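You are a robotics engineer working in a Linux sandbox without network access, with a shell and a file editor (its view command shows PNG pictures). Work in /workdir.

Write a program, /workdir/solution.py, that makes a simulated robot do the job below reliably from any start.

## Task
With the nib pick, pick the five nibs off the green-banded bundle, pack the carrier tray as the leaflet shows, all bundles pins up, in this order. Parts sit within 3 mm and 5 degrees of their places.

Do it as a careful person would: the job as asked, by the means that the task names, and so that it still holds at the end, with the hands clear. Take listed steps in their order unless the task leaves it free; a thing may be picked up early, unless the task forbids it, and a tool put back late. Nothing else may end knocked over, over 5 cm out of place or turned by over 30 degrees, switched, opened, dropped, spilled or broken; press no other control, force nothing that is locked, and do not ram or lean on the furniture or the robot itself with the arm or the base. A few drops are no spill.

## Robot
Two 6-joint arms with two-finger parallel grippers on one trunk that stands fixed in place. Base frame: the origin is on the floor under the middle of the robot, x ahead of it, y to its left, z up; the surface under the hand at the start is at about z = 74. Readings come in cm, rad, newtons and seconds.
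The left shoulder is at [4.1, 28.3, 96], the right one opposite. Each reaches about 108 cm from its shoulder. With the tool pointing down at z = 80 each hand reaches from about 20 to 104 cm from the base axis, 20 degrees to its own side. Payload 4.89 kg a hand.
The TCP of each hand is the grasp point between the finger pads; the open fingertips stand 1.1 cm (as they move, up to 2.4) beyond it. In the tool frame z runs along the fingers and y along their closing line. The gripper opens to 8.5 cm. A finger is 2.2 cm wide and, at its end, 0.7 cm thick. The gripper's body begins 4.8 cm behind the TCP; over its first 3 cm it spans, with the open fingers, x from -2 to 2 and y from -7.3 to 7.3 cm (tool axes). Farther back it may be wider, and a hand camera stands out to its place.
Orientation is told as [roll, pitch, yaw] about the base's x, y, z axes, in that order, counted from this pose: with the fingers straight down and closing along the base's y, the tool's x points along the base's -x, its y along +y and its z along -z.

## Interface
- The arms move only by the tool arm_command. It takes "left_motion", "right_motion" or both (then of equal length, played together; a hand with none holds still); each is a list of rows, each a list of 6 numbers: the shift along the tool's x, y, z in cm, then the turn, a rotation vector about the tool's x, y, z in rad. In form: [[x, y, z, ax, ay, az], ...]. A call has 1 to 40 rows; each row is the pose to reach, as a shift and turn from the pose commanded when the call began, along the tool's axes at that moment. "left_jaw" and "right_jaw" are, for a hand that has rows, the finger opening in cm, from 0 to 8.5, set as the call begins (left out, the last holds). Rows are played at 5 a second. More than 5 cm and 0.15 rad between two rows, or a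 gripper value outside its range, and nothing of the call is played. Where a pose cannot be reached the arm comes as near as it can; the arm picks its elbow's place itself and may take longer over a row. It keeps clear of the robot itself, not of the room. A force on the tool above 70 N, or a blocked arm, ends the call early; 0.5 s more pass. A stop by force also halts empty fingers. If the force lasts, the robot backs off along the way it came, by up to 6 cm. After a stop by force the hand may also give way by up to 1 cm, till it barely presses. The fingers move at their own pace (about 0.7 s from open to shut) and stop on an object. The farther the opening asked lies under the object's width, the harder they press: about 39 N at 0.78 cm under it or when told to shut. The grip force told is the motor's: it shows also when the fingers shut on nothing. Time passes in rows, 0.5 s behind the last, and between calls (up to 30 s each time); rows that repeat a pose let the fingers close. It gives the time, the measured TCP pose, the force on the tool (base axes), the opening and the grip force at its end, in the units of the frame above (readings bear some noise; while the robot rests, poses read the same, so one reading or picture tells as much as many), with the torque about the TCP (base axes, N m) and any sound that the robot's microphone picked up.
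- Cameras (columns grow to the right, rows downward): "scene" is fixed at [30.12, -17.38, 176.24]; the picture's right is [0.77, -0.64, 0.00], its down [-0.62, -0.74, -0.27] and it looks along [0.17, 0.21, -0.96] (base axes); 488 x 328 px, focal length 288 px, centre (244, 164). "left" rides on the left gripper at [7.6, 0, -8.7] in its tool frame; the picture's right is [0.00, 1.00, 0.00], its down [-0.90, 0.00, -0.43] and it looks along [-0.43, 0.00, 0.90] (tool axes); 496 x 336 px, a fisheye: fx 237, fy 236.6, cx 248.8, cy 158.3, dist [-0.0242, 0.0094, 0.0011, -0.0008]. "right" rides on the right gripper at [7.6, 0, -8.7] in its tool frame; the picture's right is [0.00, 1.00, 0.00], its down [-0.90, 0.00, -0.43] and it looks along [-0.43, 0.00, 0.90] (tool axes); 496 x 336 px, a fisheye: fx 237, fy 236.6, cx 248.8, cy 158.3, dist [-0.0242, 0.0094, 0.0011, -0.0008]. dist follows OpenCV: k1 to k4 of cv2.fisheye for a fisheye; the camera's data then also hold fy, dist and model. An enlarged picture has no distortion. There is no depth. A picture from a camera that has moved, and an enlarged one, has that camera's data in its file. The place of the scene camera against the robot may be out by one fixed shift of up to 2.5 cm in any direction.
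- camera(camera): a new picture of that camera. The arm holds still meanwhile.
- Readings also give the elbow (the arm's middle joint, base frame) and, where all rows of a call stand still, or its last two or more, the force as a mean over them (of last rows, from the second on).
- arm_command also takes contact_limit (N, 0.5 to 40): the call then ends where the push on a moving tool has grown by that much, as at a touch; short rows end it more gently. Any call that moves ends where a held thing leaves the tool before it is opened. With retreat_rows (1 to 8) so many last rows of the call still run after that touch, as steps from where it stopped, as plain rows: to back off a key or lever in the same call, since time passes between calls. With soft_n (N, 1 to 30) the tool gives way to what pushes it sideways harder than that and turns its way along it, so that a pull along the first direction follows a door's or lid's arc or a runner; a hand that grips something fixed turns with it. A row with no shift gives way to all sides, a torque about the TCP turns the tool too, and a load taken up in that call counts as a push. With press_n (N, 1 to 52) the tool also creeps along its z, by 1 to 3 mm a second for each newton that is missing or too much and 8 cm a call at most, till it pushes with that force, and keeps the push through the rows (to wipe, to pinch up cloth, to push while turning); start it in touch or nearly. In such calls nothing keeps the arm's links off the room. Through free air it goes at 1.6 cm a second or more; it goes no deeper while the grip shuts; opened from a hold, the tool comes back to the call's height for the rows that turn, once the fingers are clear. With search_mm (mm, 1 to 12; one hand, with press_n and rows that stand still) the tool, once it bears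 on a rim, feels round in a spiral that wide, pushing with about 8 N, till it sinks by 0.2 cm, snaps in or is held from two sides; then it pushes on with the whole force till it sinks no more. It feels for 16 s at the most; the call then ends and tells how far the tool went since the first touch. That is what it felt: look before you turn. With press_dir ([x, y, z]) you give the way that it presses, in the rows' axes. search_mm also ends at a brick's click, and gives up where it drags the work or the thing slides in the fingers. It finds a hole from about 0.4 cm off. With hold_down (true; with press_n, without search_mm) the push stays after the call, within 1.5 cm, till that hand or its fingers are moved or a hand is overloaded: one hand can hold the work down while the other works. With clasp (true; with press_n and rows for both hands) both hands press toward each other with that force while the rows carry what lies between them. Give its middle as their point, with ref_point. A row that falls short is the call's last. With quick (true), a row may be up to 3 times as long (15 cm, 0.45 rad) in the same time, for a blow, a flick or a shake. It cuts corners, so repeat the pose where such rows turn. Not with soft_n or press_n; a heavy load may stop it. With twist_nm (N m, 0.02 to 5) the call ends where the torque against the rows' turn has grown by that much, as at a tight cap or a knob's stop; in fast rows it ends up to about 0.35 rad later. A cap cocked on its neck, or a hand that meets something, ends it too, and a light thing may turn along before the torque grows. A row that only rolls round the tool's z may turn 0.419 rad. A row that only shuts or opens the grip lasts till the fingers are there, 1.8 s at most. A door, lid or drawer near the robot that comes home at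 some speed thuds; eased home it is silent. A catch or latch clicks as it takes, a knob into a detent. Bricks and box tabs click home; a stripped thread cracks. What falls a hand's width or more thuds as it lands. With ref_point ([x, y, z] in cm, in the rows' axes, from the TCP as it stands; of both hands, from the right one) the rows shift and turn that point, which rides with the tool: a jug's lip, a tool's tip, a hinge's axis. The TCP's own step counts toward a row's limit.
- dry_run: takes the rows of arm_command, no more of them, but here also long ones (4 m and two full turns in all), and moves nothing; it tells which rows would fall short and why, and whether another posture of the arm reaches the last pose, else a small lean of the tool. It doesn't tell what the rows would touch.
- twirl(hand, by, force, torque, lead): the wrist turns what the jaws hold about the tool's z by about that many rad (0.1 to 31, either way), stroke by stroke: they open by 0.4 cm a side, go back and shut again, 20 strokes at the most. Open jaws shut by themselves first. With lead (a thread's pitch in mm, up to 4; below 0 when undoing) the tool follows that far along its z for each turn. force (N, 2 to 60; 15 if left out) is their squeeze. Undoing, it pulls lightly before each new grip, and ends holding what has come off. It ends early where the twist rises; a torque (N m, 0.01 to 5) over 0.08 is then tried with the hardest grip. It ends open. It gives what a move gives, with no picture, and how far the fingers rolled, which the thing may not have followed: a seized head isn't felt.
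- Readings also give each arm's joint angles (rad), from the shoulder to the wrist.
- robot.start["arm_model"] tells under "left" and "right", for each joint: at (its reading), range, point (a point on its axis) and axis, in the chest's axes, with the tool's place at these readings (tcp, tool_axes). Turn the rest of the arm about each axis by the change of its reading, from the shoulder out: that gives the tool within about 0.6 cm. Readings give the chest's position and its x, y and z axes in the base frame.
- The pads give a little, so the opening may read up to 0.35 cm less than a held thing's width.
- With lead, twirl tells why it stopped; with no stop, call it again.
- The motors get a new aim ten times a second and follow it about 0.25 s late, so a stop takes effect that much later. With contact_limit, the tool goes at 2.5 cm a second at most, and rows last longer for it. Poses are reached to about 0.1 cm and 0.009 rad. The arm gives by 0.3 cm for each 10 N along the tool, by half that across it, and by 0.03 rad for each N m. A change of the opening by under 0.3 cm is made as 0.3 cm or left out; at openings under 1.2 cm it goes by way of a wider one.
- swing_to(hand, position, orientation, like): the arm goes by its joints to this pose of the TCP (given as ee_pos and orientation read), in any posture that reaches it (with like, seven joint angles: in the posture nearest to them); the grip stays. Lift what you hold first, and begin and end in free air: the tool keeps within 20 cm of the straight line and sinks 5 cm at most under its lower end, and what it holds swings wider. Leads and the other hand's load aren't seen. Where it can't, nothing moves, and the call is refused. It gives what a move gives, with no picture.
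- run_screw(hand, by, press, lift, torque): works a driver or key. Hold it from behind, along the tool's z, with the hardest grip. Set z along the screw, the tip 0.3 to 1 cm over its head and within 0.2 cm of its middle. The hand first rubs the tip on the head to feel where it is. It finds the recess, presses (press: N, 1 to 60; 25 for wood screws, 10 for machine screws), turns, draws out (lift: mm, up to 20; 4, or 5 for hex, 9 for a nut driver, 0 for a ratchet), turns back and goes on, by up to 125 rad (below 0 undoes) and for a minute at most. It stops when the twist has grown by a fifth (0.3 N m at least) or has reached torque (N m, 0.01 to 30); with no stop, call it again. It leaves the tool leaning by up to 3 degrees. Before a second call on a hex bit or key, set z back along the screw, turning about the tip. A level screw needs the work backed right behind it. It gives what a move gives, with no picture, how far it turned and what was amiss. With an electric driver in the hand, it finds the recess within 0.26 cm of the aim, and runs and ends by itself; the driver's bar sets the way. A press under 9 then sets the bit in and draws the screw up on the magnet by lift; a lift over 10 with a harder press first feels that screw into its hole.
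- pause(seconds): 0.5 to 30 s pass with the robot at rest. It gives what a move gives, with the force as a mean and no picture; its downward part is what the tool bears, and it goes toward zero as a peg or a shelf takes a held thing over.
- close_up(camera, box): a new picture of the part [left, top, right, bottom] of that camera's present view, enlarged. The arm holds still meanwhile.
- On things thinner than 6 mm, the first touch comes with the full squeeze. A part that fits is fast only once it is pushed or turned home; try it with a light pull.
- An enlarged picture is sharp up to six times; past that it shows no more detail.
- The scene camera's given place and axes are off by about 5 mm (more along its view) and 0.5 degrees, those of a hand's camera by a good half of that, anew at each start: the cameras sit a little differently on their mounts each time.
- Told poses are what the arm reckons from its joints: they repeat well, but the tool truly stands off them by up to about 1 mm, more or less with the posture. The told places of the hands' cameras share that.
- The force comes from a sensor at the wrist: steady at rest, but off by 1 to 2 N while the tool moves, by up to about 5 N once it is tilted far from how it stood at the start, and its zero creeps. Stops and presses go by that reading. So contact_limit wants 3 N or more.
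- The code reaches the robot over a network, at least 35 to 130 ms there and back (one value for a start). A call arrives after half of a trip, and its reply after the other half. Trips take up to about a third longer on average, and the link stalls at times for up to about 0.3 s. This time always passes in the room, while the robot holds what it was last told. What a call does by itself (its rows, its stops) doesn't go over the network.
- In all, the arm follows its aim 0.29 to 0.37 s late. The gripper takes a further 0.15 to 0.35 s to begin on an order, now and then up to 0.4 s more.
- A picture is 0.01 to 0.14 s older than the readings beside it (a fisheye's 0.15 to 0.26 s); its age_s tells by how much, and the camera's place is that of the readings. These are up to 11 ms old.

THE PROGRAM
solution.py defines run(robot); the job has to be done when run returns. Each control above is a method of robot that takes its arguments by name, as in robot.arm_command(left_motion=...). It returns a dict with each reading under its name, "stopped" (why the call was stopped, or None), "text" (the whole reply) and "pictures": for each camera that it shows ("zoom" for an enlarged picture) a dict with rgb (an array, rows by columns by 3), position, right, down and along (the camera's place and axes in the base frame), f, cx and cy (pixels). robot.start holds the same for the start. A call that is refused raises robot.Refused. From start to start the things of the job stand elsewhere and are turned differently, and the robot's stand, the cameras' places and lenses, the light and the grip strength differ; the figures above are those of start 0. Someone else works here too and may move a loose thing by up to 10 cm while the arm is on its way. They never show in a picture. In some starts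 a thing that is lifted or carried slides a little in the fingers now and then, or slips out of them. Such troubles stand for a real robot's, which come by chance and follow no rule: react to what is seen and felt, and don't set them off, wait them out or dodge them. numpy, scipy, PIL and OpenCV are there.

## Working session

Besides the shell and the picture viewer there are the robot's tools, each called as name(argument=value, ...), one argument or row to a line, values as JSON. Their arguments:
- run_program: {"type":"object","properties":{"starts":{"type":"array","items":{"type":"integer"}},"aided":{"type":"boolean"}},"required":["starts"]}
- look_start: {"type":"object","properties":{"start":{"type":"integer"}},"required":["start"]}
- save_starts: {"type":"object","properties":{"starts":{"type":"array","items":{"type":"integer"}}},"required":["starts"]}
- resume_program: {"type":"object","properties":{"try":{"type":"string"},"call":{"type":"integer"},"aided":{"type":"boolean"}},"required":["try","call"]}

Start 0 reads:
t: 0.0
left_ee_pos: [61.96, 20.85, 104.91]
left_orientation: [0.0, 0.0, 0.0]
left_force: [0.0, 0.0, 0.0]
left_torque: [0.0, 0.0, 0.0]
left_finger_gap: 8.51
left_finger_force: 0.1
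left_joint angles: [0.134, 0.236, 0.0, 1.545, 1.782, 1.571, 0.136]
left_elbow: [15.8, 39.97, 137.29]
right_ee_pos: [60.3, -29.4, 102.51]
right_orientation: [0.0, 0.0, -0.001]
right_force: [0.0, 0.0, 0.0]
right_torque: [0.0, 0.0, 0.0]
right_finger_gap: 8.51
right_finger_force: 0.1
right_joint angles: [-0.014, 0.155, 0.0, 1.707, 1.862, 1.571, -0.014]
right_elbow: [12.59, -41.41, 138.0]
chest position: [0.0, -0.01, 95.99]
chest axes: [[1.0, -0.0002, 0.0], [0.0002, 1.0, 0.0], [0.0, 0.0, 1.0]]
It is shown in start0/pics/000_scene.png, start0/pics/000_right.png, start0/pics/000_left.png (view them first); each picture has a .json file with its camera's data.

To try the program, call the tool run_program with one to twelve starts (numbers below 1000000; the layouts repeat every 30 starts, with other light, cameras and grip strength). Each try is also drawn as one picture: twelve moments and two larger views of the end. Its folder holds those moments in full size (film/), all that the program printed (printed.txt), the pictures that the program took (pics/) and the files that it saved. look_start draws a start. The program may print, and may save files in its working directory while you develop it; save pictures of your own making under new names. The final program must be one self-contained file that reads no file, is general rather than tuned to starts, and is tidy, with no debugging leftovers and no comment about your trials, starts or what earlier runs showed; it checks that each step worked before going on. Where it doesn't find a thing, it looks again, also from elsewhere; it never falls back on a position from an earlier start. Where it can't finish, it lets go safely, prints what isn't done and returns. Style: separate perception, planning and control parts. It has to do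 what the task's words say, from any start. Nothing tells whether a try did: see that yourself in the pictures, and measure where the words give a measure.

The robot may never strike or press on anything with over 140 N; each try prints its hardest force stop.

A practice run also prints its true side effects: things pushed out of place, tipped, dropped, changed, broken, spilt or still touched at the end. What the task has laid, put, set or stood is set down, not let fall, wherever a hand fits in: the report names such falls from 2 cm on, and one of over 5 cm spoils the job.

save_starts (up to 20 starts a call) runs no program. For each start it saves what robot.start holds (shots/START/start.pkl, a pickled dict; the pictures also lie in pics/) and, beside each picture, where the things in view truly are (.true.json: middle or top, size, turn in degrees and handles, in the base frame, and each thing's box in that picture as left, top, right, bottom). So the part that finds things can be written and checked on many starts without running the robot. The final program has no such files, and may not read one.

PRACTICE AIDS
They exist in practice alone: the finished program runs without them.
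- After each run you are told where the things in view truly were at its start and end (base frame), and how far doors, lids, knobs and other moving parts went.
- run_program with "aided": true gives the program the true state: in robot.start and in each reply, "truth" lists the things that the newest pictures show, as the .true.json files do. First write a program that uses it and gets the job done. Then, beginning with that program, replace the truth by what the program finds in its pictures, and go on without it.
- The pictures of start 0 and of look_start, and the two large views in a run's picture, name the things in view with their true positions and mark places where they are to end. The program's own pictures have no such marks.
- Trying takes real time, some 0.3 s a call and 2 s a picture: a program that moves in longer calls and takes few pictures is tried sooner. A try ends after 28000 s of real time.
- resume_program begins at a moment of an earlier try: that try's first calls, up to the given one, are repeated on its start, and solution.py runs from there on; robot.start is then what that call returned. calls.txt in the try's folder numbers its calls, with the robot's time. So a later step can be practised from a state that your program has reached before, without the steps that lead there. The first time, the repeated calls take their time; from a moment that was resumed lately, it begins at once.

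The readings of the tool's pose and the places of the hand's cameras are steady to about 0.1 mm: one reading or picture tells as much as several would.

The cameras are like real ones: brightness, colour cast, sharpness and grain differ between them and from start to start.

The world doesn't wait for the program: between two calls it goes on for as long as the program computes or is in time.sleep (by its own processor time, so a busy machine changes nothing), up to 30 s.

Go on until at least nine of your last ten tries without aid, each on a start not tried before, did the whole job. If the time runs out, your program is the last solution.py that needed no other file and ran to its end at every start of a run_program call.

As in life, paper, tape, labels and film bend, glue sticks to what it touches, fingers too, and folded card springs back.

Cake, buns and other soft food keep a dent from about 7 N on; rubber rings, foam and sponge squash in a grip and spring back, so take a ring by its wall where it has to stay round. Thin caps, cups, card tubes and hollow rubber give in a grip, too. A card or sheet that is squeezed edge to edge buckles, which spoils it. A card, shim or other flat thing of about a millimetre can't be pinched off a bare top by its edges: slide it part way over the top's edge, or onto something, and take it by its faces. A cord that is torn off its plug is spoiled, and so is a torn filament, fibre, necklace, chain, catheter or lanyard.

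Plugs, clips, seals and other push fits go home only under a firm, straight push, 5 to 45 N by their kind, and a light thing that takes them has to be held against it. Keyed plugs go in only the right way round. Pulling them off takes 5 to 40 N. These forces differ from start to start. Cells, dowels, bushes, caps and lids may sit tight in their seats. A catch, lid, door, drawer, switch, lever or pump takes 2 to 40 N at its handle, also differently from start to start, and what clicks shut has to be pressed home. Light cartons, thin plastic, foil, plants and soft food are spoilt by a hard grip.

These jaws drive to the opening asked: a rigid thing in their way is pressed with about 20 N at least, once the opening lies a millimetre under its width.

```bash
cd /workdir; ls -laR . | head -50; for f in start0/pics/*.json; do echo $f; cat $f; echo; done; nproc; free -g; python3 -V; pip list 2>/dev/null
```

```text
.:
total 16
drwxr-xr-x  4 agent agent 4096 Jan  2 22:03 .
drwxr-xr-x 22 root  root  4096 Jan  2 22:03 ..
drwxr-xr-x  2 agent agent 4096 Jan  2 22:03 pics
drwxr-xr-x  3 agent agent 4096 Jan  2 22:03 start0

./pics:
total 8
drwxr-xr-x 2 agent agent 4096 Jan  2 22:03 .
drwxr-xr-x 4 agent agent 4096 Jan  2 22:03 ..

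./start0:
total 12
drwxr-xr-x 3 agent agent 4096 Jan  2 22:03 .
drwxr-xr-x 4 agent agent 4096 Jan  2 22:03 ..
drwxr-xr-x 2 agent agent 4096 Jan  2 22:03 pics

./start0/pics:
total 872
drwxr-xr-x 2 agent agent   4096 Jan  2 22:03 .
drwxr-xr-x 3 agent agent   4096 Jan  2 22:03 ..
-rw-r--r-- 1 agent agent    270 Jan  1  1970 000_left.json
-rw-r--r-- 1 agent agent 285218 Jan  1  1970 000_left.png
-rw-r--r-- 1 agent agent    270 Jan  1  1970 000_right.json
-rw-r--r-- 1 agent agent 278802 Jan  1  1970 000_right.png
-rw-r--r-- 1 agent agent    197 Jan  1  1970 000_scene.json
-rw-r--r-- 1 agent agent 302951 Jan  1  1970 000_scene.png
start0/pics/000_left.json
{"position": [54.48, 20.83, 113.67], "right": [-0.0009, 1.0, 0.0013], "down": [0.9027, 0.0003, 0.4303], "along": [0.4303, 0.0016, -0.9027], "f": 237.0, "cx": 248.8, "cy": 158.3, "fy": 236.6, "dist": [-0.0242, 0.0094, 0.0011, -0.0008], "model": "fisheye", "age_s": 0.233}
start0/pics/000_right.json
{"position": [52.56, -29.44, 111.2], "right": [0.0009, 1.0, 0.0007], "down": [0.9027, -0.0011, 0.4302], "along": [0.4302, 0.0003, -0.9027], "f": 237.0, "cx": 248.8, "cy": 158.3, "fy": 236.6, "dist": [-0.0242, 0.0094, 0.0011, -0.0008], "model": "fisheye", "age_s": 0.208}
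start0/pics/000_scene.json
{"position": [30.12, -17.38, 176.24], "right": [0.7672, -0.6414, 0.0], "down": [-0.6179, -0.7392, -0.2679], "along": [0.1718, 0.2056, -0.9634], "f": 288.5, "cx": 244.0, "cy": 164.0, "age_s": 0.129}
2
               total        used        free      shared  buff/cache   available
Mem:               3           0           3           0           0           3
Swap:              0           0           0
Python 3.13.15
```

View /workdir/start0/pics/000_scene.png

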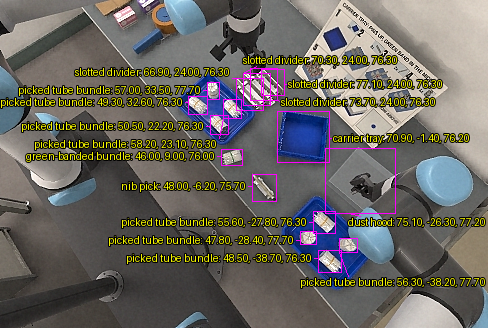

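View /workdir/start0/pics/000_right.png

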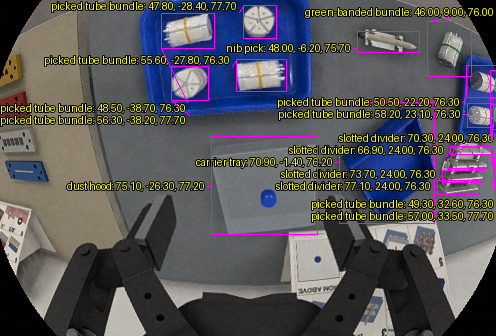

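View /workdir/start0/pics/000_left.png

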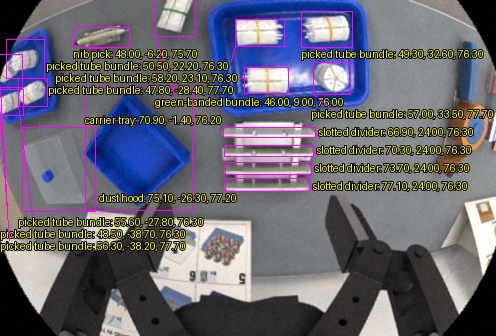

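save_starts(
  starts=[0,1,2,3,4,5,6,7,8,9,10,11,12,13,14,15,16,17,18,19],
)

```text
shots/0: start.pkl, pics/000_scene.true.json, pics/000_right.true.json, pics/000_left.true.json
shots/1: start.pkl, pics/000_scene.true.json, pics/000_right.true.json, pics/000_left.true.json
shots/2: start.pkl, pics/000_scene.true.json, pics/000_right.true.json, pics/000_left.true.json
shots/3: start.pkl, pics/000_scene.true.json, pics/000_right.true.json, pics/000_left.true.json
shots/4: start.pkl, pics/000_scene.true.json, pics/000_right.true.json, pics/000_left.true.json
shots/5: start.pkl, pics/000_scene.true.json, pics/000_right.true.json, pics/000_left.true.json
shots/6: start.pkl, pics/000_scene.true.json, pics/000_right.true.json, pics/000_left.true.json
shots/7: start.pkl, pics/000_scene.true.json, pics/000_right.true.json, pics/000_left.true.json
shots/8: start.pkl, pics/000_scene.true.json, pics/000_right.true.json, pics/000_left.true.json
shots/9: start.pkl, pics/000_scene.true.json, pics/000_right.true.json, pics/000_left.true.json
shots/10: start.pkl, pics/000_scene.true.json, pics/000_right.true.json, pics/000_left.true.json
shots/11: start.pkl, pics/000_scene.true.json, pics/000_right.true.json, pics/000_left.true.json
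shots/12: start.pkl, pics/000_scene.true.json, pics/000_right.true.json, pics/000_left.true.json
shots/13: start.pkl, pics/000_scene.true.json, pics/000_right.true.json, pics/000_left.true.json
shots/14: start.pkl, pics/000_scene.true.json, pics/000_right.true.json, pics/000_left.true.json
shots/15: start.pkl, pics/000_scene.true.json, pics/000_right.true.json, pics/000_left.true.json
shots/16: start.pkl, pics/000_scene.true.json, pics/000_right.true.json, pics/000_left.true.json
shots/17: start.pkl, pics/000_scene.true.json, pics/000_right.true.json, pics/000_left.true.json
shots/18: start.pkl, pics/000_scene.true.json, pics/000_right.true.json, pics/000_left.true.json
shots/19: start.pkl, pics/000_scene.true.json, pics/000_right.true.json, pics/000_left.true.json
```

look_start(
  start=1,
)

```text
t: 0.0
left_ee_pos: [57.34, 28.57, 99.61]
left_orientation: [-0.002, 0.002, -0.002]
left_force: [0.0, 0.0, 0.0]
left_torque: [0.0, 0.0, 0.0]
left_finger_gap: 8.51
left_finger_force: 0.0
left_joint angles: [0.0, 0.115, 0.0, 1.831, 1.944, 1.569, -0.002]
left_elbow: [10.89, 41.3, 138.19]
right_ee_pos: [64.72, -29.06, 106.88]
right_orientation: [0.0, 0.0, -0.002]
right_force: [0.0, 0.0, 0.0]
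right_torque: [0.0, 0.0, 0.0]
right_finger_gap: 8.51
right_finger_force: 0.1
right_joint angles: [-0.007, 0.236, 0.0, 1.494, 1.731, 1.571, -0.007]
right_elbow: [15.89, -41.41, 137.3]
chest position: [-0.02, 0.01, 95.99]
chest axes: [[1.0, -0.0002, 0.0], [0.0002, 1.0, 0.0], [0.0, 0.0, 1.0]]
pictures: runs/002_start1/pics/000_scene.png, runs/002_start1/pics/000_right.png, runs/002_start1/pics/000_left.png
```

```bash
cd /workdir; ls -R shots/0 runs; cat shots/0/pics/000_scene.true.json; python3 -c "
import pickle
d=pickle.load(open('shots/0/start.pkl','rb'))
for k,v in d.items():
    if k=='pictures':
        for c,p in v.items(): print(c,{a:(b if a!='rgb' else b.shape) for a,b in p.items()})
    else: print(k,repr(v))
"; python3 -c "import cv2,scipy,numpy,PIL; print(cv2.__version__,scipy.__version__,numpy.__version__,PIL.__version__)"; python3 -c "import matplotlib" ; python3 -c "import mujoco"; which gcc g++
```

```text
runs:
002_start1

runs/002_start1:
pics

runs/002_start1/pics:
000_left.json
000_left.png
000_right.json
000_right.png
000_scene.json
000_scene.png

shots/0:
pics
start.pkl

shots/0/pics:
000_left.json
000_left.png
000_left.true.json
000_right.json
000_right.png
000_right.true.json
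000_scene.json
000_scene.png
000_scene.true.json
{"time_s": 0.0, "things": [{"name": "nib pick", "centre": [48.0, -6.2, 75.7], "size": [12.7, 1.0, 1.0], "yaw": -90.0, "tilt": 0, "foot_top_z": [75.2, 76.2], "box": [252, 174, 276, 201]}, {"name": "green-banded bundle", "centre": [46.0, 9.0, 76.0], "size": [4.0, 4.1, 6.8], "yaw": 159.0, "tilt": 90, "foot_top_z": [74.0, 78.0], "box": [221, 149, 242, 165]}, {"name": "carrier tray", "centre": [70.9, -1.4, 76.2], "size": [16.8, 16.8, 4.4], "yaw": 40.0, "tilt": 0, "foot_top_z": [74.0, 78.4], "box": [277, 111, 329, 162]}, {"name": "slotted divider", "centre": [66.9, 24.0, 76.3], "size": [15.2, 0.3, 3.8], "yaw": -90.0, "tilt": 0, "foot_top_z": [74.4, 78.2], "box": [236, 78, 263, 110]}, {"name": "slotted divider", "centre": [70.3, 24.0, 76.3], "size": [15.2, 0.3, 3.8], "yaw": -90.0, "tilt": 0, "foot_top_z": [74.4, 78.2], "box": [243, 73, 270, 105]}, {"name": "slotted divider", "centre": [73.7, 24.0, 76.3], "size": [15.2, 0.3, 3.8], "yaw": -90.0, "tilt": 180, "foot_top_z": [74.4, 78.2], "box": [250, 68, 277, 100]}, {"name": "slotted divider", "centre": [77.1, 24.0, 76.3], "size": [15.2, 0.3, 3.8], "yaw": -90.0, "tilt": 180, "foot_top_z": [74.4, 78.2], "box": [261, 69, 284, 95]}, {"name": "picked tube bundle", "centre": [49.3, 32.6, 76.3], "size": [4.0, 4.1, 6.8], "yaw": -79.0, "tilt": 90, "foot_top_z": [74.3, 78.3], "box": [188, 96, 207, 114]}, {"name": "picked tube bundle", "centre": [57.0, 33.5, 77.7], "size": [4.0, 4.1, 6.8], "yaw": -44.0, "tilt": 0, "foot_top_z": [74.3, 81.0], "box": [207, 82, 219, 99]}, {"name": "picked tube bundle", "centre": [50.5, 22.2, 76.3], "size": [4.0, 4.1, 6.8], "yaw": 88.0, "tilt": 90, "foot_top_z": [74.3, 78.3], "box": [210, 115, 228, 134]}, {"name": "picked tube bundle", "centre": [58.2, 23.1, 76.3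], "size": [4.0, 4.1, 6.8], "yaw": -86.0, "tilt": 90, "foot_top_z": [74.3, 78.3], "box": [223, 99, 241, 118]}, {"name": "picked tube bundle", "centre": [47.8, -28.4, 77.7], "size": [4.0, 4.1, 6.8], "yaw": 74.0, "tilt": 0, "foot_top_z": [74.3, 81.0], "box": [300, 231, 316, 244]}, {"name": "picked tube bundle", "centre": [55.6, -27.8, 76.3], "size": [4.0, 4.1, 6.8], "yaw": 97.0, "tilt": 90, "foot_top_z": [74.3, 78.3], "box": [313, 211, 335, 233]}, {"name": "picked tube bundle", "centre": [48.5, -38.7, 76.3], "size": [4.0, 4.1, 6.8], "yaw": -83.0, "tilt": 90, "foot_top_z": [74.3, 78.3], "box": [318, 250, 341, 272]}, {"name": "picked tube bundle", "centre": [56.3, -38.2, 77.7], "size": [4.0, 4.1, 6.8], "yaw": -166.0, "tilt": 0, "foot_top_z": [74.3, 81.0], "box": [339, 238, 357, 252]}, {"name": "dust hood", "centre": [75.1, -26.3, 77.2], "size": [16.7, 16.7, 6.5], "yaw": -83.0, "tilt": 0, "foot_top_z": [74.0, 80.5], "box": [325, 148, 395, 213]}]}stopped None
text 't: 0.0\nleft_ee_pos: [61.96, 20.85, 104.91]\nleft_orientation: [0.0, 0.0, 0.0]\nleft_force: [0.0, 0.0, 0.0]\nleft_torque: [0.0, 0.0, 0.0]\nleft_finger_gap: 8.51\nleft_finger_force: 0.1\nleft_joint angles: [0.134, 0.236, 0.0, 1.545, 1.782, 1.571, 0.136]\nleft_elbow: [15.8, 39.97, 137.29]\nright_ee_pos: [60.3, -29.4, 102.51]\nright_orientation: [0.0, 0.0, -0.001]\nright_force: [0.0, 0.0, 0.0]\nright_torque: [0.0, 0.0, 0.0]\nright_finger_gap: 8.51\nright_finger_force: 0.1\nright_joint angles: [-0.014, 0.155, 0.0, 1.707, 1.862, 1.571, -0.014]\nright_elbow: [12.59, -41.41, 138.0]\nchest position: [0.0, -0.01, 95.99]\nchest axes: [[1.0, -0.0002, 0.0], [0.0002, 1.0, 0.0], [0.0, 0.0, 1.0]]'
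t 0.0
left_ee_pos [61.96, 20.85, 104.91]
left_orientation [0.0, 0.0, 0.0]
left_force [0.0, 0.0, 0.0]
left_torque [0.0, 0.0, 0.0]
left_finger_gap 8.51
left_finger_force 0.1
left_joint angles [0.134, 0.236, 0.0, 1.545, 1.782, 1.571, 0.136]
left_elbow [15.8, 39.97, 137.29]
right_ee_pos [60.3, -29.4, 102.51]
right_orientation [0.0, 0.0, -0.001]
right_force [0.0, 0.0, 0.0]
right_torque [0.0, 0.0, 0.0]
right_finger_gap 8.51
right_finger_force 0.1
right_joint angles [-0.014, 0.155, 0.0, 1.707, 1.862, 1.571, -0.014]
right_elbow [12.59, -41.41, 138.0]
chest position [0.0, -0.01, 95.99]
chest axes [[1.0, -0.0002, 0.0], [0.0002, 1.0, 0.0], [0.0, 0.0, 1.0]]
scene {'position': array([ 30.12, -17.38, 176.24]), 'right': array([ 0.7672, -0.6414,  0.    ]), 'down': array([-0.6179, -0.7392, -0.2679]), 'along': array([ 0.1718,  0.2056, -0.9634]), 'f': 288.5, 'cx': 244.0, 'cy': 164.0, 'age_s': 0.129, 'rgb': (328, 488, 3)}
right {'position': array([ 52.56, -29.44, 111.2 ]), 'right': array([9.e-04, 1.e+00, 7.e-04]), 'down': array([ 0.9027, -0.0011,  0.4302]), 'along': array([ 4.302e-01,  3.000e-04, -9.027e-01]), 'f': 237.0, 'cx': 248.8, 'cy': 158.3, 'fy': 236.6, 'dist': array([-0.0242,  0.0094,  0.0011, -0.0008]), 'model': 'fisheye', 'age_s': 0.208, 'rgb': (336, 496, 3)}
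left {'position': array([ 54.48,  20.83, 113.67]), 'right': array([-9.0e-04,  1.0e+00,  1.3e-03]), 'down': array([9.027e-01, 3.000e-04, 4.303e-01]), 'along': array([ 0.4303,  0.0016, -0.9027]), 'f': 237.0, 'cx': 248.8, 'cy': 158.3, 'fy': 236.6, 'dist': array([-0.0242,  0.0094,  0.0011, -0.0008]), 'model': 'fisheye', 'age_s': 0.233, 'rgb': (336, 496, 3)}
arm_model {'left': {'at': [0.13526, 0.23632, 0.0, 1.54514, 1.78128, 1.57115, 0.13596], 'range': [[-2.96706, 2.96706], [-1.65806, 1.95477], [0.0, 0.0], [0.03491, 2.86234], [-1.15192, 4.76475], [-2.96706, 2.96706], [-3.05433, 3.05433]], 'point': [[6.0, 42.0, 0.0], [4.14, 28.33, 0.0], [4.14, 28.33, 0.0], [15.77, 39.96, 41.32], [53.75, 34.8, 33.12], [52.04, 22.21, 33.12], [61.95, 20.87, 23.12]], 'axis': [[0.0, 0.0, -1.0], [0.1348, 0.9909, 0.0], [0.0, 0.0, 0.0], [0.1348, 0.9909, 0.0], [-0.1348, -0.9909, 0.0], [0.9909, -0.1348, -0.0002], [0.0001, -0.0004, 1.0]], 'slides': [False, False, False, False, False, False, False], 'tcp': [61.94, 20.87, 8.92], 'tool_axes': [[-1.0, -0.0007, 0.0001], [-0.0007, 1.0, 0.0004], [-0.0001, 0.0004, -1.0]]}, 'right': {'at': [-0.01449, 0.15533, 0.0, 1.70711, 1.86174, 1.57097, -0.01326], 'range': [[-2.96706, 2.96706], [-1.65806, 1.95477], [0.0, 0.0], [0.03491, 2.86234], [-1.15192, 4.76475], [-2.96706, 2.96706], [-3.05433, 3.05433]], 'point': [[6.0, -42.0, 0.0], [6.2, -28.2, 0.0], [6.2, -28.2, 0.0], [12.58, -41.4, 41.99], [50.12, -41.94, 30.72], [50.31, -29.24, 30.72], [60.3, -29.39, 20.71]], 'axis': [[0.0, 0.0, 1.0], [0.0145, 0.9999, 0.0], [0.0, 0.0, 0.0], [0.0145, 0.9999, 0.0], [-0.0145, -0.9999, 0.0], [-0.9999, 0.0145, 0.0006], [-0.0006, -0.0002, -1.0]], 'slides': [False, False, False, False, False, False, False], 'tcp': [60.29, -29.39, 6.51], 'tool_axes': [[-1.0, 0.0012, 0.0006], [0.0012, 1.0, -0.0002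], [-0.0006, -0.0002, -1.0]]}}
4.12.0 1.16.1 2.3.5 12.3.0Traceback (most recent call last):
  File "<string>", line 1, in <module>
    import matplotlib
ModuleNotFoundError: No module named 'matplotlib'
which: no gcc in (/usr/local/sbin:/usr/local/bin:/usr/sbin:/usr/bin:/sbin:/bin)
which: no g++ in (/usr/local/sbin:/usr/local/bin:/usr/sbin:/usr/bin:/sbin:/bin)
```

```bash
cd /workdir; mkdir -p tmp; cat > tmp/mont.py <<'E'
import sys,cv2,numpy as np
def mont(files,cols,out,scale=1.0,labels=None):
    ims=[cv2.imread(f) if isinstance(f,str) else f for f in files]
    ims=[cv2.resize(i,None,fx=scale,fy=scale,interpolation=cv2.INTER_CUBIC if scale>1 else cv2.INTER_AREA) for i in ims]
    h=max(i.shape[0] for i in ims);w=max(i.shape[1] for i in ims)
    rows=(len(ims)+cols-1)//cols
    M=np.zeros((rows*h,cols*w,3),np.uint8)
    for k,i in enumerate(ims):
        M[k//cols*h:k//cols*h+i.shape[0],k%cols*w:k%cols*w+i.shape[1]]=i
        if labels: cv2.putText(M,str(labels[k]),(k%cols*w+3,k//cols*h+14),0,0.5,(0,255,255),1)
    cv2.imwrite(out,M)
if __name__=='__main__':
    fs=sys.argv[4:]
    mont(fs,int(sys.argv[2]),sys.argv[1],float(sys.argv[3]),[f[-28:] for f in fs])
E
python3 tmp/mont.py tmp/a.png 3 1 shots/{0,1,2,3,4,5,6,7,8}/pics/000_scene.png
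python3 - <<'E'
import json
for s in range(20):
    t=json.load(open(f'shots/{s}/pics/000_scene.true.json'))['things']
    print(s,' | '.join(f"{x['name'][:7]} {x['centre']} y{x['yaw']:.0f} t{x['tilt']}" for x in t if 'picked' not in x['name']))
    print('    ',' | '.join(f"{x['centre']} y{x['yaw']:.0f} t{x['tilt']}" for x in t if 'picked' in x['name']))
    print('    ',set((x['name'],tuple(x['size'])) for x in t))
E
```

```text
0 nib pic [48.0, -6.2, 75.7] y-90 t0 | green-b [46.0, 9.0, 76.0] y159 t90 | carrier [70.9, -1.4, 76.2] y40 t0 | slotted [66.9, 24.0, 76.3] y-90 t0 | slotted [70.3, 24.0, 76.3] y-90 t0 | slotted [73.7, 24.0, 76.3] y-90 t180 | slotted [77.1, 24.0, 76.3] y-90 t180 | dust ho [75.1, -26.3, 77.2] y-83 t0
     [49.3, 32.6, 76.3] y-79 t90 | [57.0, 33.5, 77.7] y-44 t0 | [50.5, 22.2, 76.3] y88 t90 | [58.2, 23.1, 76.3] y-86 t90 | [47.8, -28.4, 77.7] y74 t0 | [55.6, -27.8, 76.3] y97 t90 | [48.5, -38.7, 76.3] y-83 t90 | [56.3, -38.2, 77.7] y-166 t0
     {('nib pick', (12.7, 1.0, 1.0)), ('carrier tray', (16.8, 16.8, 4.4)), ('slotted divider', (15.2, 0.3, 3.8)), ('picked tube bundle', (4.0, 4.1, 6.8)), ('green-banded bundle', (4.0, 4.1, 6.8)), ('dust hood', (16.7, 16.7, 6.5))}
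1 nib pic [58.0, -6.2, 75.7] y-90 t0 | green-b [56.7, 8.4, 76.0] y176 t90 | carrier [78.8, 2.1, 76.2] y-99 t0 | slotted [76.9, 24.0, 76.3] y-90 t0 | slotted [80.3, 24.0, 76.3] y-90 t0 | slotted [83.7, 24.0, 76.3] y-90 t180 | slotted [87.1, 24.0, 76.3] y-90 t180 | dust ho [85.6, -31.8, 77.2] y-44 t0
     [58.7, 33.5, 76.3] y-85 t90 | [66.4, 33.7, 77.7] y-49 t0 | [58.8, 23.1, 76.3] y83 t90 | [66.6, 23.2, 76.3] y-91 t90 | [58.0, -23.9, 77.7] y68 t0 | [65.8, -24.1, 76.3] y91 t90 | [57.7, -34.2, 76.3] y-89 t90 | [65.5, -34.5, 77.7] y-172 t0
     {('nib pick', (12.7, 1.0, 1.0)), ('carrier tray', (16.8, 16.8, 4.4)), ('slotted divider', (15.2, 0.3, 3.8)), ('picked tube bundle', (4.0, 4.1, 6.8)), ('green-banded bundle', (4.0, 4.1, 6.8)), ('dust hood', (16.7, 16.7, 6.5))}
2 nib pic [68.0, -11.2, 75.7] y-90 t0 | green-b [69.8, 2.6, 76.0] y-170 t90 | carrier [88.1, -4.4, 76.2] y-139 t0 | slotted [85.3, 18.5, 75.9] y-90 t0 | slotted [90.3, 19.0, 76.3] y-90 t0 | slotted [93.7, 19.0, 76.3] y-90 t180 | slotted [97.1, 19.2, 76.3] y-90 t180 | dust ho [100.5, -34.8, 77.2] y80 t0
     [68.4, 27.6, 76.3] y-86 t90 | [76.1, 27.5, 77.7] y-51 t0 | [68.2, 17.2, 76.3] y81 t90 | [76.0, 17.1, 76.3] y-93 t90 | [68.8, -27.9, 77.7] y64 t0 | [76.5, -28.7, 76.3] y87 t90 | [67.6, -38.1, 76.3] y-93 t90 | [75.4, -39.0, 77.7] y-176 t0
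     {('nib pick', (12.7, 1.0, 1.0)), ('carrier tray', (16.8, 16.8, 4.4)), ('slotted divider', (15.2, 0.3, 3.8)), ('picked tube bundle', (4.0, 4.1, 6.8)), ('green-banded bundle', (4.0, 4.1, 6.8)), ('dust hood', (16.7, 16.7, 6.5))}
3 nib pic [58.0, -16.2, 75.7] y-90 t0 | green-b [60.1, -3.8, 76.0] y177 t90 | carrier [75.9, -10.6, 76.2] y-80 t0 | slotted [73.9, 11.9, 75.9] y-89 t0 | slotted [80.3, 14.0, 76.3] y-90 t0 | slotted [83.7, 14.0, 76.3] y-90 t180 | slotted [87.1, 14.0, 76.3] y-90 t180 | dust ho [84.3, -40.5, 77.2] y171 t0
     [57.9, 20.4, 76.3] y-84 t90 | [65.7, 20.7, 77.7] y-49 t0 | [58.2, 10.0, 76.3] y83 t90 | [66.0, 10.2, 76.3] y-91 t90 | [58.5, -32.2, 77.7] y68 t0 | [66.4, -32.4, 76.3] y91 t90 | [58.2, -42.5, 76.3] y-89 t90 | [66.1, -42.8, 77.7] y-172 t0
     {('nib pick', (12.7, 1.0, 1.0)), ('carrier tray', (16.8, 16.8, 4.4)), ('slotted divider', (15.2, 0.3, 3.8)), ('picked tube bundle', (4.0, 4.1, 6.8)), ('green-banded bundle', (4.0, 4.1, 6.8)), ('dust hood', (16.7, 16.7, 6.5))}
4 nib pic [48.0, 3.8, 75.7] y-90 t0 | green-b [52.0, 13.9, 76.0] y-179 t90 | carrier [69.0, 8.8, 76.2] y63 t0 | slotted [66.9, 34.0, 76.3] y-90 t0 | slotted [70.3, 34.0, 76.3] y-90 t0 | slotted [73.7, 34.0, 76.3] y-90 t180 | slotted [77.1, 34.0, 76.3] y-90 t180 | dust ho [76.5, -24.2, 77.2] y-113 t0
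     [47.8, 44.7, 76.3] y-81 t90 | [55.5, 45.3, 77.7] y-46 t0 | [48.6, 34.3, 76.3] y86 t90 | [56.3, 34.9, 76.3] y-88 t90 | [49.4, -14.4, 77.7] y70 t0 | [57.2, -14.3, 76.3] y93 t90 | [49.4, -24.7, 76.3] y-87 t90 | [57.3, -24.7, 77.7] y-170 t0
     {('nib pick', (12.7, 1.0, 1.0)), ('carrier tray', (16.8, 16.8, 4.4)), ('slotted divider', (15.2, 0.3, 3.8)), ('picked tube bundle', (4.0, 4.1, 6.8)), ('green-banded bundle', (4.0, 4.1, 6.8)), ('dust hood', (16.7, 16.7, 6.5))}
5 nib pic [63.0, 3.8, 75.7] y-90 t0 | green-b [70.0, 11.6, 76.0] y153 t90 | carrier [86.4, 11.9, 76.2] y-22 t0 | slotted [81.9, 34.0, 76.3] y-90 t0 | slotted [85.3, 34.0, 76.3] y-90 t0 | slotted [88.7, 34.0, 76.3] y-90 t180 | slotted [92.1, 34.0, 76.3] y-90 t180 | dust ho [90.8, -14.8, 77.2] y-92 t0
     [65.6, 43.2, 76.3] y-87 t90 | [73.4, 43.1, 77.7] y-51 t0 | [65.4, 32.8, 76.3] y81 t90 | [73.2, 32.7, 76.3] y-94 t90 | [63.1, -13.9, 77.7] y66 t0 | [70.9, -14.4, 76.3] y89 t90 | [62.4, -24.2, 76.3] y-91 t90 | [70.2, -24.8, 77.7] y-174 t0
     {('nib pick', (12.7, 1.0, 1.0)), ('carrier tray', (16.8, 16.8, 4.4)), ('slotted divider', (15.2, 0.3, 3.8)), ('picked tube bundle', (4.0, 4.1, 6.8)), ('green-banded bundle', (4.0, 4.1, 6.8)), ('dust hood', (16.7, 16.7, 6.5))}
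6 nib pic [68.0, -6.2, 75.7] y-90 t0 | green-b [67.7, 8.8, 76.0] y161 t90 | carrier [82.3, 2.3, 76.2] y-87 t0 | slotted [86.9, 24.0, 76.3] y-90 t0 | slotted [100.6, 23.6, 75.9] y-79 t0 | slotted [93.7, 24.0, 76.3] y-90 t180 | slotted [97.1, 24.0, 76.3] y-90 t180 | dust ho [94.7, -18.8, 77.2] y-173 t0
     [69.4, 34.4, 76.3] y-81 t90 | [77.1, 35.0, 77.7] y-46 t0 | [70.2, 24.0, 76.3] y86 t90 | [77.9, 24.6, 76.3] y-88 t90 | [67.8, -24.3, 77.7] y73 t0 | [75.6, -23.8, 76.3] y96 t90 | [68.5, -34.6, 76.3] y-84 t90 | [76.3, -34.2, 77.7] y-167 t0
     {('nib pick', (12.7, 1.0, 1.0)), ('carrier tray', (16.8, 16.8, 4.4)), ('slotted divider', (15.2, 0.3, 3.8)), ('picked tube bundle', (4.0, 4.1, 6.8)), ('green-banded bundle', (4.0, 4.1, 6.8)), ('dust hood', (16.7, 16.7, 6.5))}
7 nib pic [58.0, -11.2, 75.7] y-90 t0 | green-b [58.0, 0.0, 76.0] y-162 t90 | carrier [78.6, -2.2, 76.2] y-89 t0 | slotted [76.9, 19.0, 76.3] y-90 t0 | slotted [91.7, 16.8, 75.9] y-77 t0 | slotted [83.7, 19.0, 76.3] y-90 t180 | slotted [87.1, 19.0, 76.3] y-90 t180 | dust ho [85.5, -25.7, 77.2] y75 t0
     [59.6, 26.5, 76.3] y-84 t90 | [67.4, 26.7, 77.7] y-49 t0 | [59.8, 16.1, 76.3] y83 t90 | [67.6, 16.2, 76.3] y-91 t90 | [58.5, -28.6, 77.7] y70 t0 | [66.3, -28.6, 76.3] y93 t90 | [58.4, -38.9, 76.3] y-87 t90 | [66.3, -39.0, 77.7] y-170 t0
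     {('nib pick', (12.7, 1.0, 1.0)), ('carrier tray', (16.8, 16.8, 4.4)), ('slotted divider', (15.2, 0.3, 3.8)), ('picked tube bundle', (4.0, 4.1, 6.8)), ('green-banded bundle', (4.0, 4.1, 6.8)), ('dust hood', (16.7, 16.7, 6.5))}
8 nib pic [63.0, -11.2, 75.7] y-90 t0 | green-b [62.0, 8.3, 76.0] y-178 t90 | carrier [87.7, -5.7, 76.2] y-82 t0 | slotted [80.5, 18.2, 75.9] y-91 t0 | slotted [85.3, 19.0, 76.3] y-90 t0 | slotted [88.7, 19.0, 76.3] y-90 t180 | slotted [92.1, 19.0, 76.3] y-90 t180 | dust ho [89.3, -30.9, 77.2] y-97 t0
     [63.7, 30.4, 76.3] y-83 t90 | [71.5, 30.8, 77.7] y-47 t0 | [64.2, 20.0, 76.3] y84 t90 | [72.0, 20.4, 76.3] y-90 t90 | [64.2, -29.8, 77.7] y63 t0 | [72.0, -30.7, 76.3] y86 t90 | [63.0, -40.1, 76.3] y-94 t90 | [70.8, -41.0, 77.7] y-177 t0
     {('nib pick', (12.7, 1.0, 1.0)), ('carrier tray', (16.8, 16.8, 4.4)), ('slotted divider', (15.2, 0.3, 3.8)), ('picked tube bundle', (4.0, 4.1, 6.8)), ('green-banded bundle', (4.0, 4.1, 6.8)), ('dust hood', (16.7, 16.7, 6.5))}
9 nib pic [58.0, -11.2, 75.7] y-90 t0 | green-b [56.2, 3.8, 76.0] y141 t90 | carrier [77.7, -5.4, 76.2] y15 t0 | slotted [76.9, 19.0, 76.3] y-90 t0 | slotted [80.3, 19.0, 76.3] y-90 t0 | slotted [83.7, 19.0, 76.3] y-90 t180 | slotted [87.1, 19.0, 76.3] y-90 t180 | dust ho [86.8, -27.8, 77.2] y-92 t0
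     [60.7, 33.4, 76.3] y-92 t90 | [68.5, 32.6, 77.7] y-57 t0 | [59.5, 23.1, 76.3] y75 t90 | [67.2, 22.2, 76.3] y-99 t90 | [59.5, -31.6, 77.7] y69 t0 | [67.3, -31.7, 76.3] y92 t90 | [59.3, -41.9, 76.3] y-88 t90 | [67.1, -42.1, 77.7] y-171 t0
     {('nib pick', (12.7, 1.0, 1.0)), ('carrier tray', (16.8, 16.8, 4.4)), ('slotted divider', (15.2, 0.3, 3.8)), ('picked tube bundle', (4.0, 4.1, 6.8)), ('green-banded bundle', (4.0, 4.1, 6.8)), ('dust hood', (16.7, 16.7, 6.5))}
10 nib pic [63.0, -1.2, 75.7] y-90 t0 | green-b [63.6, 15.3, 76.0] y171 t90 | carrier [87.4, 5.3, 76.2] y32 t0 | slotted [81.9, 29.0, 76.3] y-90 t0 | slotted [85.3, 29.0, 76.3] y-90 t0 | slotted [88.7, 29.0, 76.3] y-90 t180 | slotted [92.1, 29.0, 76.3] y-90 t180 | dust ho [96.6, -27.4, 77.2] y91 t0
     [64.0, 37.8, 76.3] y-82 t90 | [71.7, 38.4, 77.7] y-46 t0 | [64.6, 27.5, 76.3] y85 t90 | [72.4, 27.9, 76.3] y-89 t90 | [66.3, -21.4, 77.7] y65 t0 | [74.1, -22.0, 76.3] y88 t90 | [65.4, -31.7, 76.3] y-92 t90 | [73.3, -32.4, 77.7] y-175 t0
     {('nib pick', (12.7, 1.0, 1.0)), ('carrier tray', (16.8, 16.8, 4.4)), ('slotted divider', (15.2, 0.3, 3.8)), ('picked tube bundle', (4.0, 4.1, 6.8)), ('green-banded bundle', (4.0, 4.1, 6.8)), ('dust hood', (16.7, 16.7, 6.5))}
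11 nib pic [53.0, -11.2, 75.7] y-90 t0 | green-b [52.4, 3.7, 76.0] y-170 t90 | carrier [71.2, -7.3, 76.2] y80 t0 | slotted [71.9, 19.0, 76.3] y-90 t0 | slotted [75.3, 19.0, 76.3] y-90 t0 | slotted [78.7, 19.0, 76.3] y-90 t180 | slotted [82.1, 19.0, 76.3] y-90 t180 | dust ho [80.5, -34.3, 77.2] y-102 t0
     [53.2, 31.6, 76.3] y-78 t90 | [60.9, 32.6, 77.7] y-43 t0 | [54.5, 21.3, 76.3] y89 t90 | [62.3, 22.3, 76.3] y-85 t90 | [52.8, -33.0, 77.7] y73 t0 | [60.6, -32.5, 76.3] y96 t90 | [53.4, -43.3, 76.3] y-84 t90 | [61.2, -42.9, 77.7] y-167 t0
     {('nib pick', (12.7, 1.0, 1.0)), ('carrier tray', (16.8, 16.8, 4.4)), ('slotted divider', (15.2, 0.3, 3.8)), ('picked tube bundle', (4.0, 4.1, 6.8)), ('green-banded bundle', (4.0, 4.1, 6.8)), ('dust hood', (16.7, 16.7, 6.5))}
12 nib pic [58.0, -1.2, 75.7] y-90 t0 | green-b [60.8, 10.0, 76.0] y159 t90 | carrier [77.3, 5.9, 76.2] y-93 t0 | slotted [76.9, 29.0, 76.3] y-90 t0 | slotted [80.3, 29.0, 76.3] y-90 t0 | slotted [83.8, 29.5, 76.3] y-90 t175 | slotted [87.1, 29.0, 76.3] y-90 t180 | dust ho [83.4, -16.1, 77.2] y-88 t0
     [59.8, 39.0, 76.3] y-81 t90 | [67.5, 39.6, 77.7] y-46 t0 | [60.6, 28.6, 76.3] y86 t90 | [68.4, 29.2, 76.3] y-88 t90 | [58.3, -20.8, 77.7] y70 t0 | [66.1, -20.8, 76.3] y93 t90 | [58.2, -31.2, 76.3] y-87 t90 | [66.1, -31.2, 77.7] y-170 t0
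     {('nib pick', (12.7, 1.0, 1.0)), ('carrier tray', (16.8, 16.8, 4.4)), ('slotted divider', (15.2, 0.3, 3.8)), ('picked tube bundle', (4.0, 4.1, 6.8)), ('green-banded bundle', (4.0, 4.1, 6.8)), ('dust hood', (16.7, 16.7, 6.5))}
13 nib pic [68.0, -1.2, 75.7] y-90 t0 | green-b [66.4, 10.1, 76.0] y152 t90 | carrier [88.5, 3.0, 76.2] y92 t0 | slotted [85.5, 29.5, 75.9] y-89 t0 | slotted [90.3, 29.0, 76.3] y-90 t0 | slotted [93.7, 29.0, 76.3] y-90 t180 | slotted [97.1, 29.0, 76.3] y-90 t180 | dust ho [95.5, -18.4, 77.2] y99 t0
     [67.9, 40.2, 76.3] y-84 t90 | [75.6, 40.5, 77.7] y-49 t0 | [68.1, 29.8, 76.3] y83 t90 | [75.9, 30.0, 76.3] y-91 t90 | [70.2, -17.7, 77.7] y64 t0 | [78.0, -18.4, 76.3] y87 t90 | [69.2, -28.0, 76.3] y-93 t90 | [77.0, -28.7, 77.7] y-176 t0
     {('nib pick', (12.7, 1.0, 1.0)), ('carrier tray', (16.8, 16.8, 4.4)), ('slotted divider', (15.2, 0.3, 3.8)), ('picked tube bundle', (4.0, 4.1, 6.8)), ('green-banded bundle', (4.0, 4.1, 6.8)), ('dust hood', (16.7, 16.7, 6.5))}
14 nib pic [58.0, 3.8, 75.7] y-90 t0 | green-b [63.0, 16.1, 76.0] y176 t90 | carrier [80.3, 13.1, 76.2] y179 t0 | slotted [76.9, 34.0, 76.3] y-90 t0 | slotted [80.3, 34.0, 76.3] y-90 t0 | slotted [83.7, 34.0, 76.3] y-90 t180 | slotted [87.1, 34.0, 76.3] y-90 t180 | dust ho [86.6, -11.4, 77.2] y96 t0
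     [57.9, 43.0, 76.3] y-82 t90 | [65.6, 43.6, 77.7] y-47 t0 | [58.5, 32.7, 76.3] y85 t90 | [66.3, 33.1, 76.3] y-89 t90 | [60.1, -15.6, 77.7] y74 t0 | [67.9, -15.0, 76.3] y97 t90 | [60.8, -25.9, 76.3] y-83 t90 | [68.6, -25.4, 77.7] y-166 t0
     {('nib pick', (12.7, 1.0, 1.0)), ('carrier tray', (16.8, 16.8, 4.4)), ('slotted divider', (15.2, 0.3, 3.8)), ('picked tube bundle', (4.0, 4.1, 6.8)), ('green-banded bundle', (4.0, 4.1, 6.8)), ('dust hood', (16.7, 16.7, 6.5))}
15 nib pic [58.0, -16.2, 75.7] y-90 t0 | green-b [59.2, -4.9, 76.0] y174 t90 | carrier [76.6, -7.4, 76.2] y131 t0 | slotted [73.5, 14.6, 74.1] y-91 t90 | slotted [80.3, 14.0, 76.3] y-90 t0 | slotted [83.7, 14.0, 76.3] y-90 t180 | slotted [87.1, 14.0, 76.3] y-90 t180 | dust ho [82.6, -39.1, 77.2] y-81 t0
     [59.0, 28.1, 76.3] y-92 t90 | [66.7, 27.2, 77.7] y-57 t0 | [57.8, 17.8, 76.3] y75 t90 | [65.5, 16.8, 76.3] y-99 t90 | [56.8, -37.9, 77.7] y71 t0 | [64.6, -37.6, 76.3] y94 t90 | [57.1, -48.2, 76.3] y-86 t90 | [64.9, -48.0, 77.7] y-169 t0
     {('nib pick', (12.7, 1.0, 1.0)), ('carrier tray', (16.8, 16.8, 4.4)), ('slotted divider', (15.2, 0.3, 3.8)), ('picked tube bundle', (4.0, 4.1, 6.8)), ('green-banded bundle', (4.0, 4.1, 6.8)), ('dust hood', (16.7, 16.7, 6.5))}
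16 nib pic [63.0, -1.2, 75.7] y-90 t0 | green-b [64.4, 11.1, 76.0] y-164 t90 | carrier [83.9, 2.7, 76.2] y80 t0 | slotted [81.9, 30.1, 76.3] y-90 t0 | slotted [85.3, 29.0, 76.3] y-90 t0 | slotted [88.7, 29.0, 76.3] y-90 t180 | slotted [92.1, 29.0, 76.3] y-90 t180 | dust ho [88.1, -24.2, 77.2] y-103 t0
     [63.7, 37.2, 76.3] y-85 t90 | [71.5, 37.4, 77.7] y-49 t0 | [63.9, 26.8, 76.3] y82 t90 | [71.7, 26.9, 76.3] y-92 t90 | [62.5, -23.4, 77.7] y69 t0 | [70.3, -23.4, 76.3] y92 t90 | [62.4, -33.7, 76.3] y-88 t90 | [70.3, -33.8, 77.7] y-171 t0
     {('nib pick', (12.7, 1.0, 1.0)), ('carrier tray', (16.8, 16.8, 4.4)), ('slotted divider', (15.2, 0.3, 3.8)), ('picked tube bundle', (4.0, 4.1, 6.8)), ('green-banded bundle', (4.0, 4.1, 6.8)), ('dust hood', (16.7, 16.7, 6.5))}
17 nib pic [68.0, -11.2, 75.7] y-90 t0 | green-b [67.9, 4.0, 76.0] y136 t90 | carrier [88.3, -6.9, 76.2] y-96 t0 | slotted [86.9, 19.0, 76.3] y-90 t0 | slotted [90.3, 18.8, 76.3] y-91 t0 | slotted [93.7, 19.0, 76.3] y-90 t180 | slotted [97.1, 19.0, 76.3] y-90 t180 | dust ho [97.2, -29.7, 77.2] y-90 t0
     [70.4, 30.8, 76.3] y-97 t90 | [78.0, 29.3, 77.7] y-61 t0 | [68.4, 20.6, 76.3] y71 t90 | [76.1, 19.1, 76.3] y-103 t90 | [71.6, -31.6, 77.7] y54 t0 | [79.2, -33.7, 76.3] y77 t90 | [68.9, -41.6, 76.3] y-103 t90 | [76.5, -43.7, 77.7] y174 t0
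     {('nib pick', (12.7, 1.0, 1.0)), ('carrier tray', (16.8, 16.8, 4.4)), ('slotted divider', (15.2, 0.3, 3.8)), ('picked tube bundle', (4.0, 4.1, 6.8)), ('green-banded bundle', (4.0, 4.1, 6.8)), ('dust hood', (16.7, 16.7, 6.5))}
18 nib pic [58.0, -6.2, 75.7] y-90 t0 | green-b [63.8, 7.1, 76.0] y-170 t90 | carrier [81.1, -4.9, 76.2] y-71 t0 | slotted [90.7, 19.5, 75.9] y-94 t0 | slotted [80.3, 24.0, 76.3] y-90 t0 | slotted [83.7, 24.0, 76.3] y-90 t180 | slotted [87.1, 24.0, 76.3] y-90 t180 | dust ho [84.1, -29.8, 77.2] y81 t0
     [57.8, 30.6, 76.3] y-78 t90 | [65.5, 31.7, 77.7] y-43 t0 | [59.1, 20.3, 76.3] y89 t90 | [66.9, 21.3, 76.3] y-85 t90 | [59.2, -28.7, 77.7] y69 t0 | [67.0, -28.8, 76.3] y92 t90 | [59.1, -39.0, 76.3] y-88 t90 | [66.9, -39.1, 77.7] y-171 t0
     {('nib pick', (12.7, 1.0, 1.0)), ('carrier tray', (16.8, 16.8, 4.4)), ('slotted divider', (15.2, 0.3, 3.8)), ('picked tube bundle', (4.0, 4.1, 6.8)), ('green-banded bundle', (4.0, 4.1, 6.8)), ('dust hood', (16.7, 16.7, 6.5))}
19 nib pic [68.0, -1.2, 75.7] y-90 t0 | green-b [68.4, 13.2, 76.0] y160 t90 | carrier [97.4, 0.3, 76.2] y1 t0 | slotted [85.6, 27.7, 75.9] y-90 t0 | slotted [101.8, 26.1, 75.9] y-107 t0 | slotted [93.7, 29.0, 76.3] y-90 t180 | slotted [97.1, 29.0, 76.3] y-90 t180 | dust ho [95.3, -22.6, 77.2] y-88 t0
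     [69.4, 39.5, 76.3] y-86 t90 | [77.1, 39.5, 77.7] y-50 t0 | [69.3, 29.1, 76.3] y81 t90 | [77.1, 29.0, 76.3] y-93 t90 | [70.1, -17.9, 77.7] y69 t0 | [77.9, -17.9, 76.3] y92 t90 | [70.0, -28.3, 76.3] y-88 t90 | [77.9, -28.3, 77.7] y-171 t0
     {('nib pick', (12.7, 1.0, 1.0)), ('carrier tray', (16.8, 16.8, 4.4)), ('slotted divider', (15.2, 0.3, 3.8)), ('picked tube bundle', (4.0, 4.1, 6.8)), ('green-banded bundle', (4.0, 4.1, 6.8)), ('dust hood', (16.7, 16.7, 6.5))}
```

View /workdir/tmp/a.png

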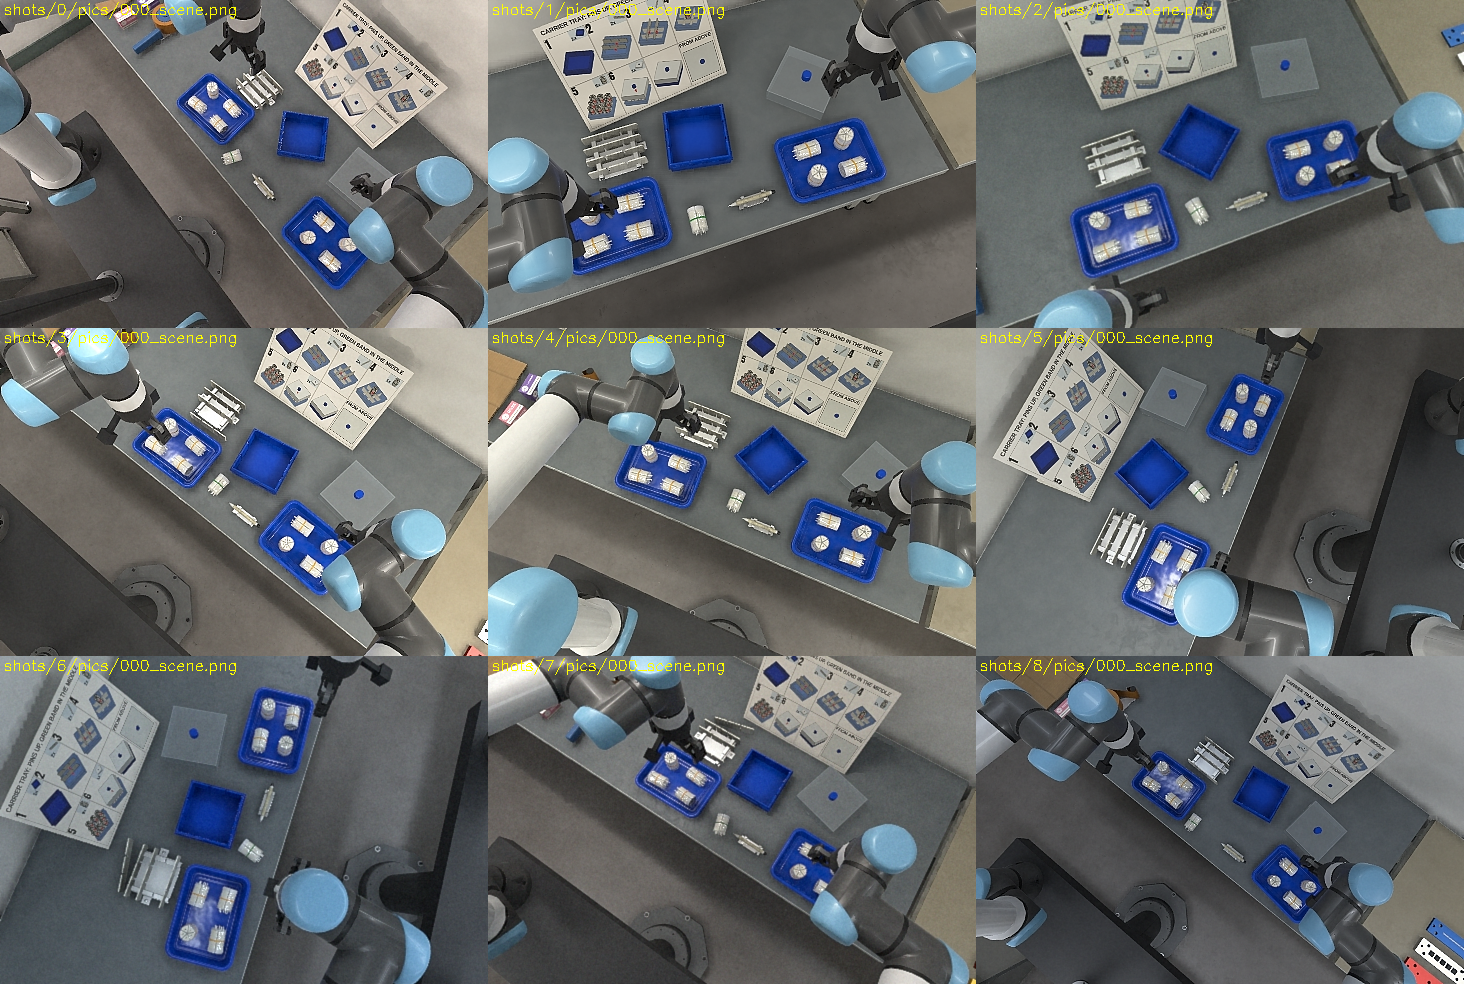

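save_starts(
  starts=[20,21,22,23,24,25,26,27,28,29,30,31,32,33,36,45,49,60,75,105],
)

```text
shots/20: start.pkl, pics/000_scene.true.json, pics/000_right.true.json, pics/000_left.true.json
shots/21: start.pkl, pics/000_scene.true.json, pics/000_right.true.json, pics/000_left.true.json
shots/22: start.pkl, pics/000_scene.true.json, pics/000_right.true.json, pics/000_left.true.json
shots/23: start.pkl, pics/000_scene.true.json, pics/000_right.true.json, pics/000_left.true.json
shots/24: start.pkl, pics/000_scene.true.json, pics/000_right.true.json, pics/000_left.true.json
shots/25: start.pkl, pics/000_scene.true.json, pics/000_right.true.json, pics/000_left.true.json
shots/26: start.pkl, pics/000_scene.true.json, pics/000_right.true.json, pics/000_left.true.json
shots/27: start.pkl, pics/000_scene.true.json, pics/000_right.true.json, pics/000_left.true.json
shots/28: start.pkl, pics/000_scene.true.json, pics/000_right.true.json, pics/000_left.true.json
shots/29: start.pkl, pics/000_scene.true.json, pics/000_right.true.json, pics/000_left.true.json
shots/30: start.pkl, pics/000_scene.true.json, pics/000_right.true.json, pics/000_left.true.json
shots/31: start.pkl, pics/000_scene.true.json, pics/000_right.true.json, pics/000_left.true.json
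shots/32: start.pkl, pics/000_scene.true.json, pics/000_right.true.json, pics/000_left.true.json
shots/33: start.pkl, pics/000_scene.true.json, pics/000_right.true.json, pics/000_left.true.json
shots/36: start.pkl, pics/000_scene.true.json, pics/000_right.true.json, pics/000_left.true.json
shots/45: start.pkl, pics/000_scene.true.json, pics/000_right.true.json, pics/000_left.true.json
shots/49: start.pkl, pics/000_scene.true.json, pics/000_right.true.json, pics/000_left.true.json
shots/60: start.pkl, pics/000_scene.true.json, pics/000_right.true.json, pics/000_left.true.json
shots/75: start.pkl, pics/000_scene.true.json, pics/000_right.true.json, pics/000_left.true.json
shots/105: start.pkl, pics/000_scene.true.json, pics/000_right.true.json, pics/000_left.true.json
```

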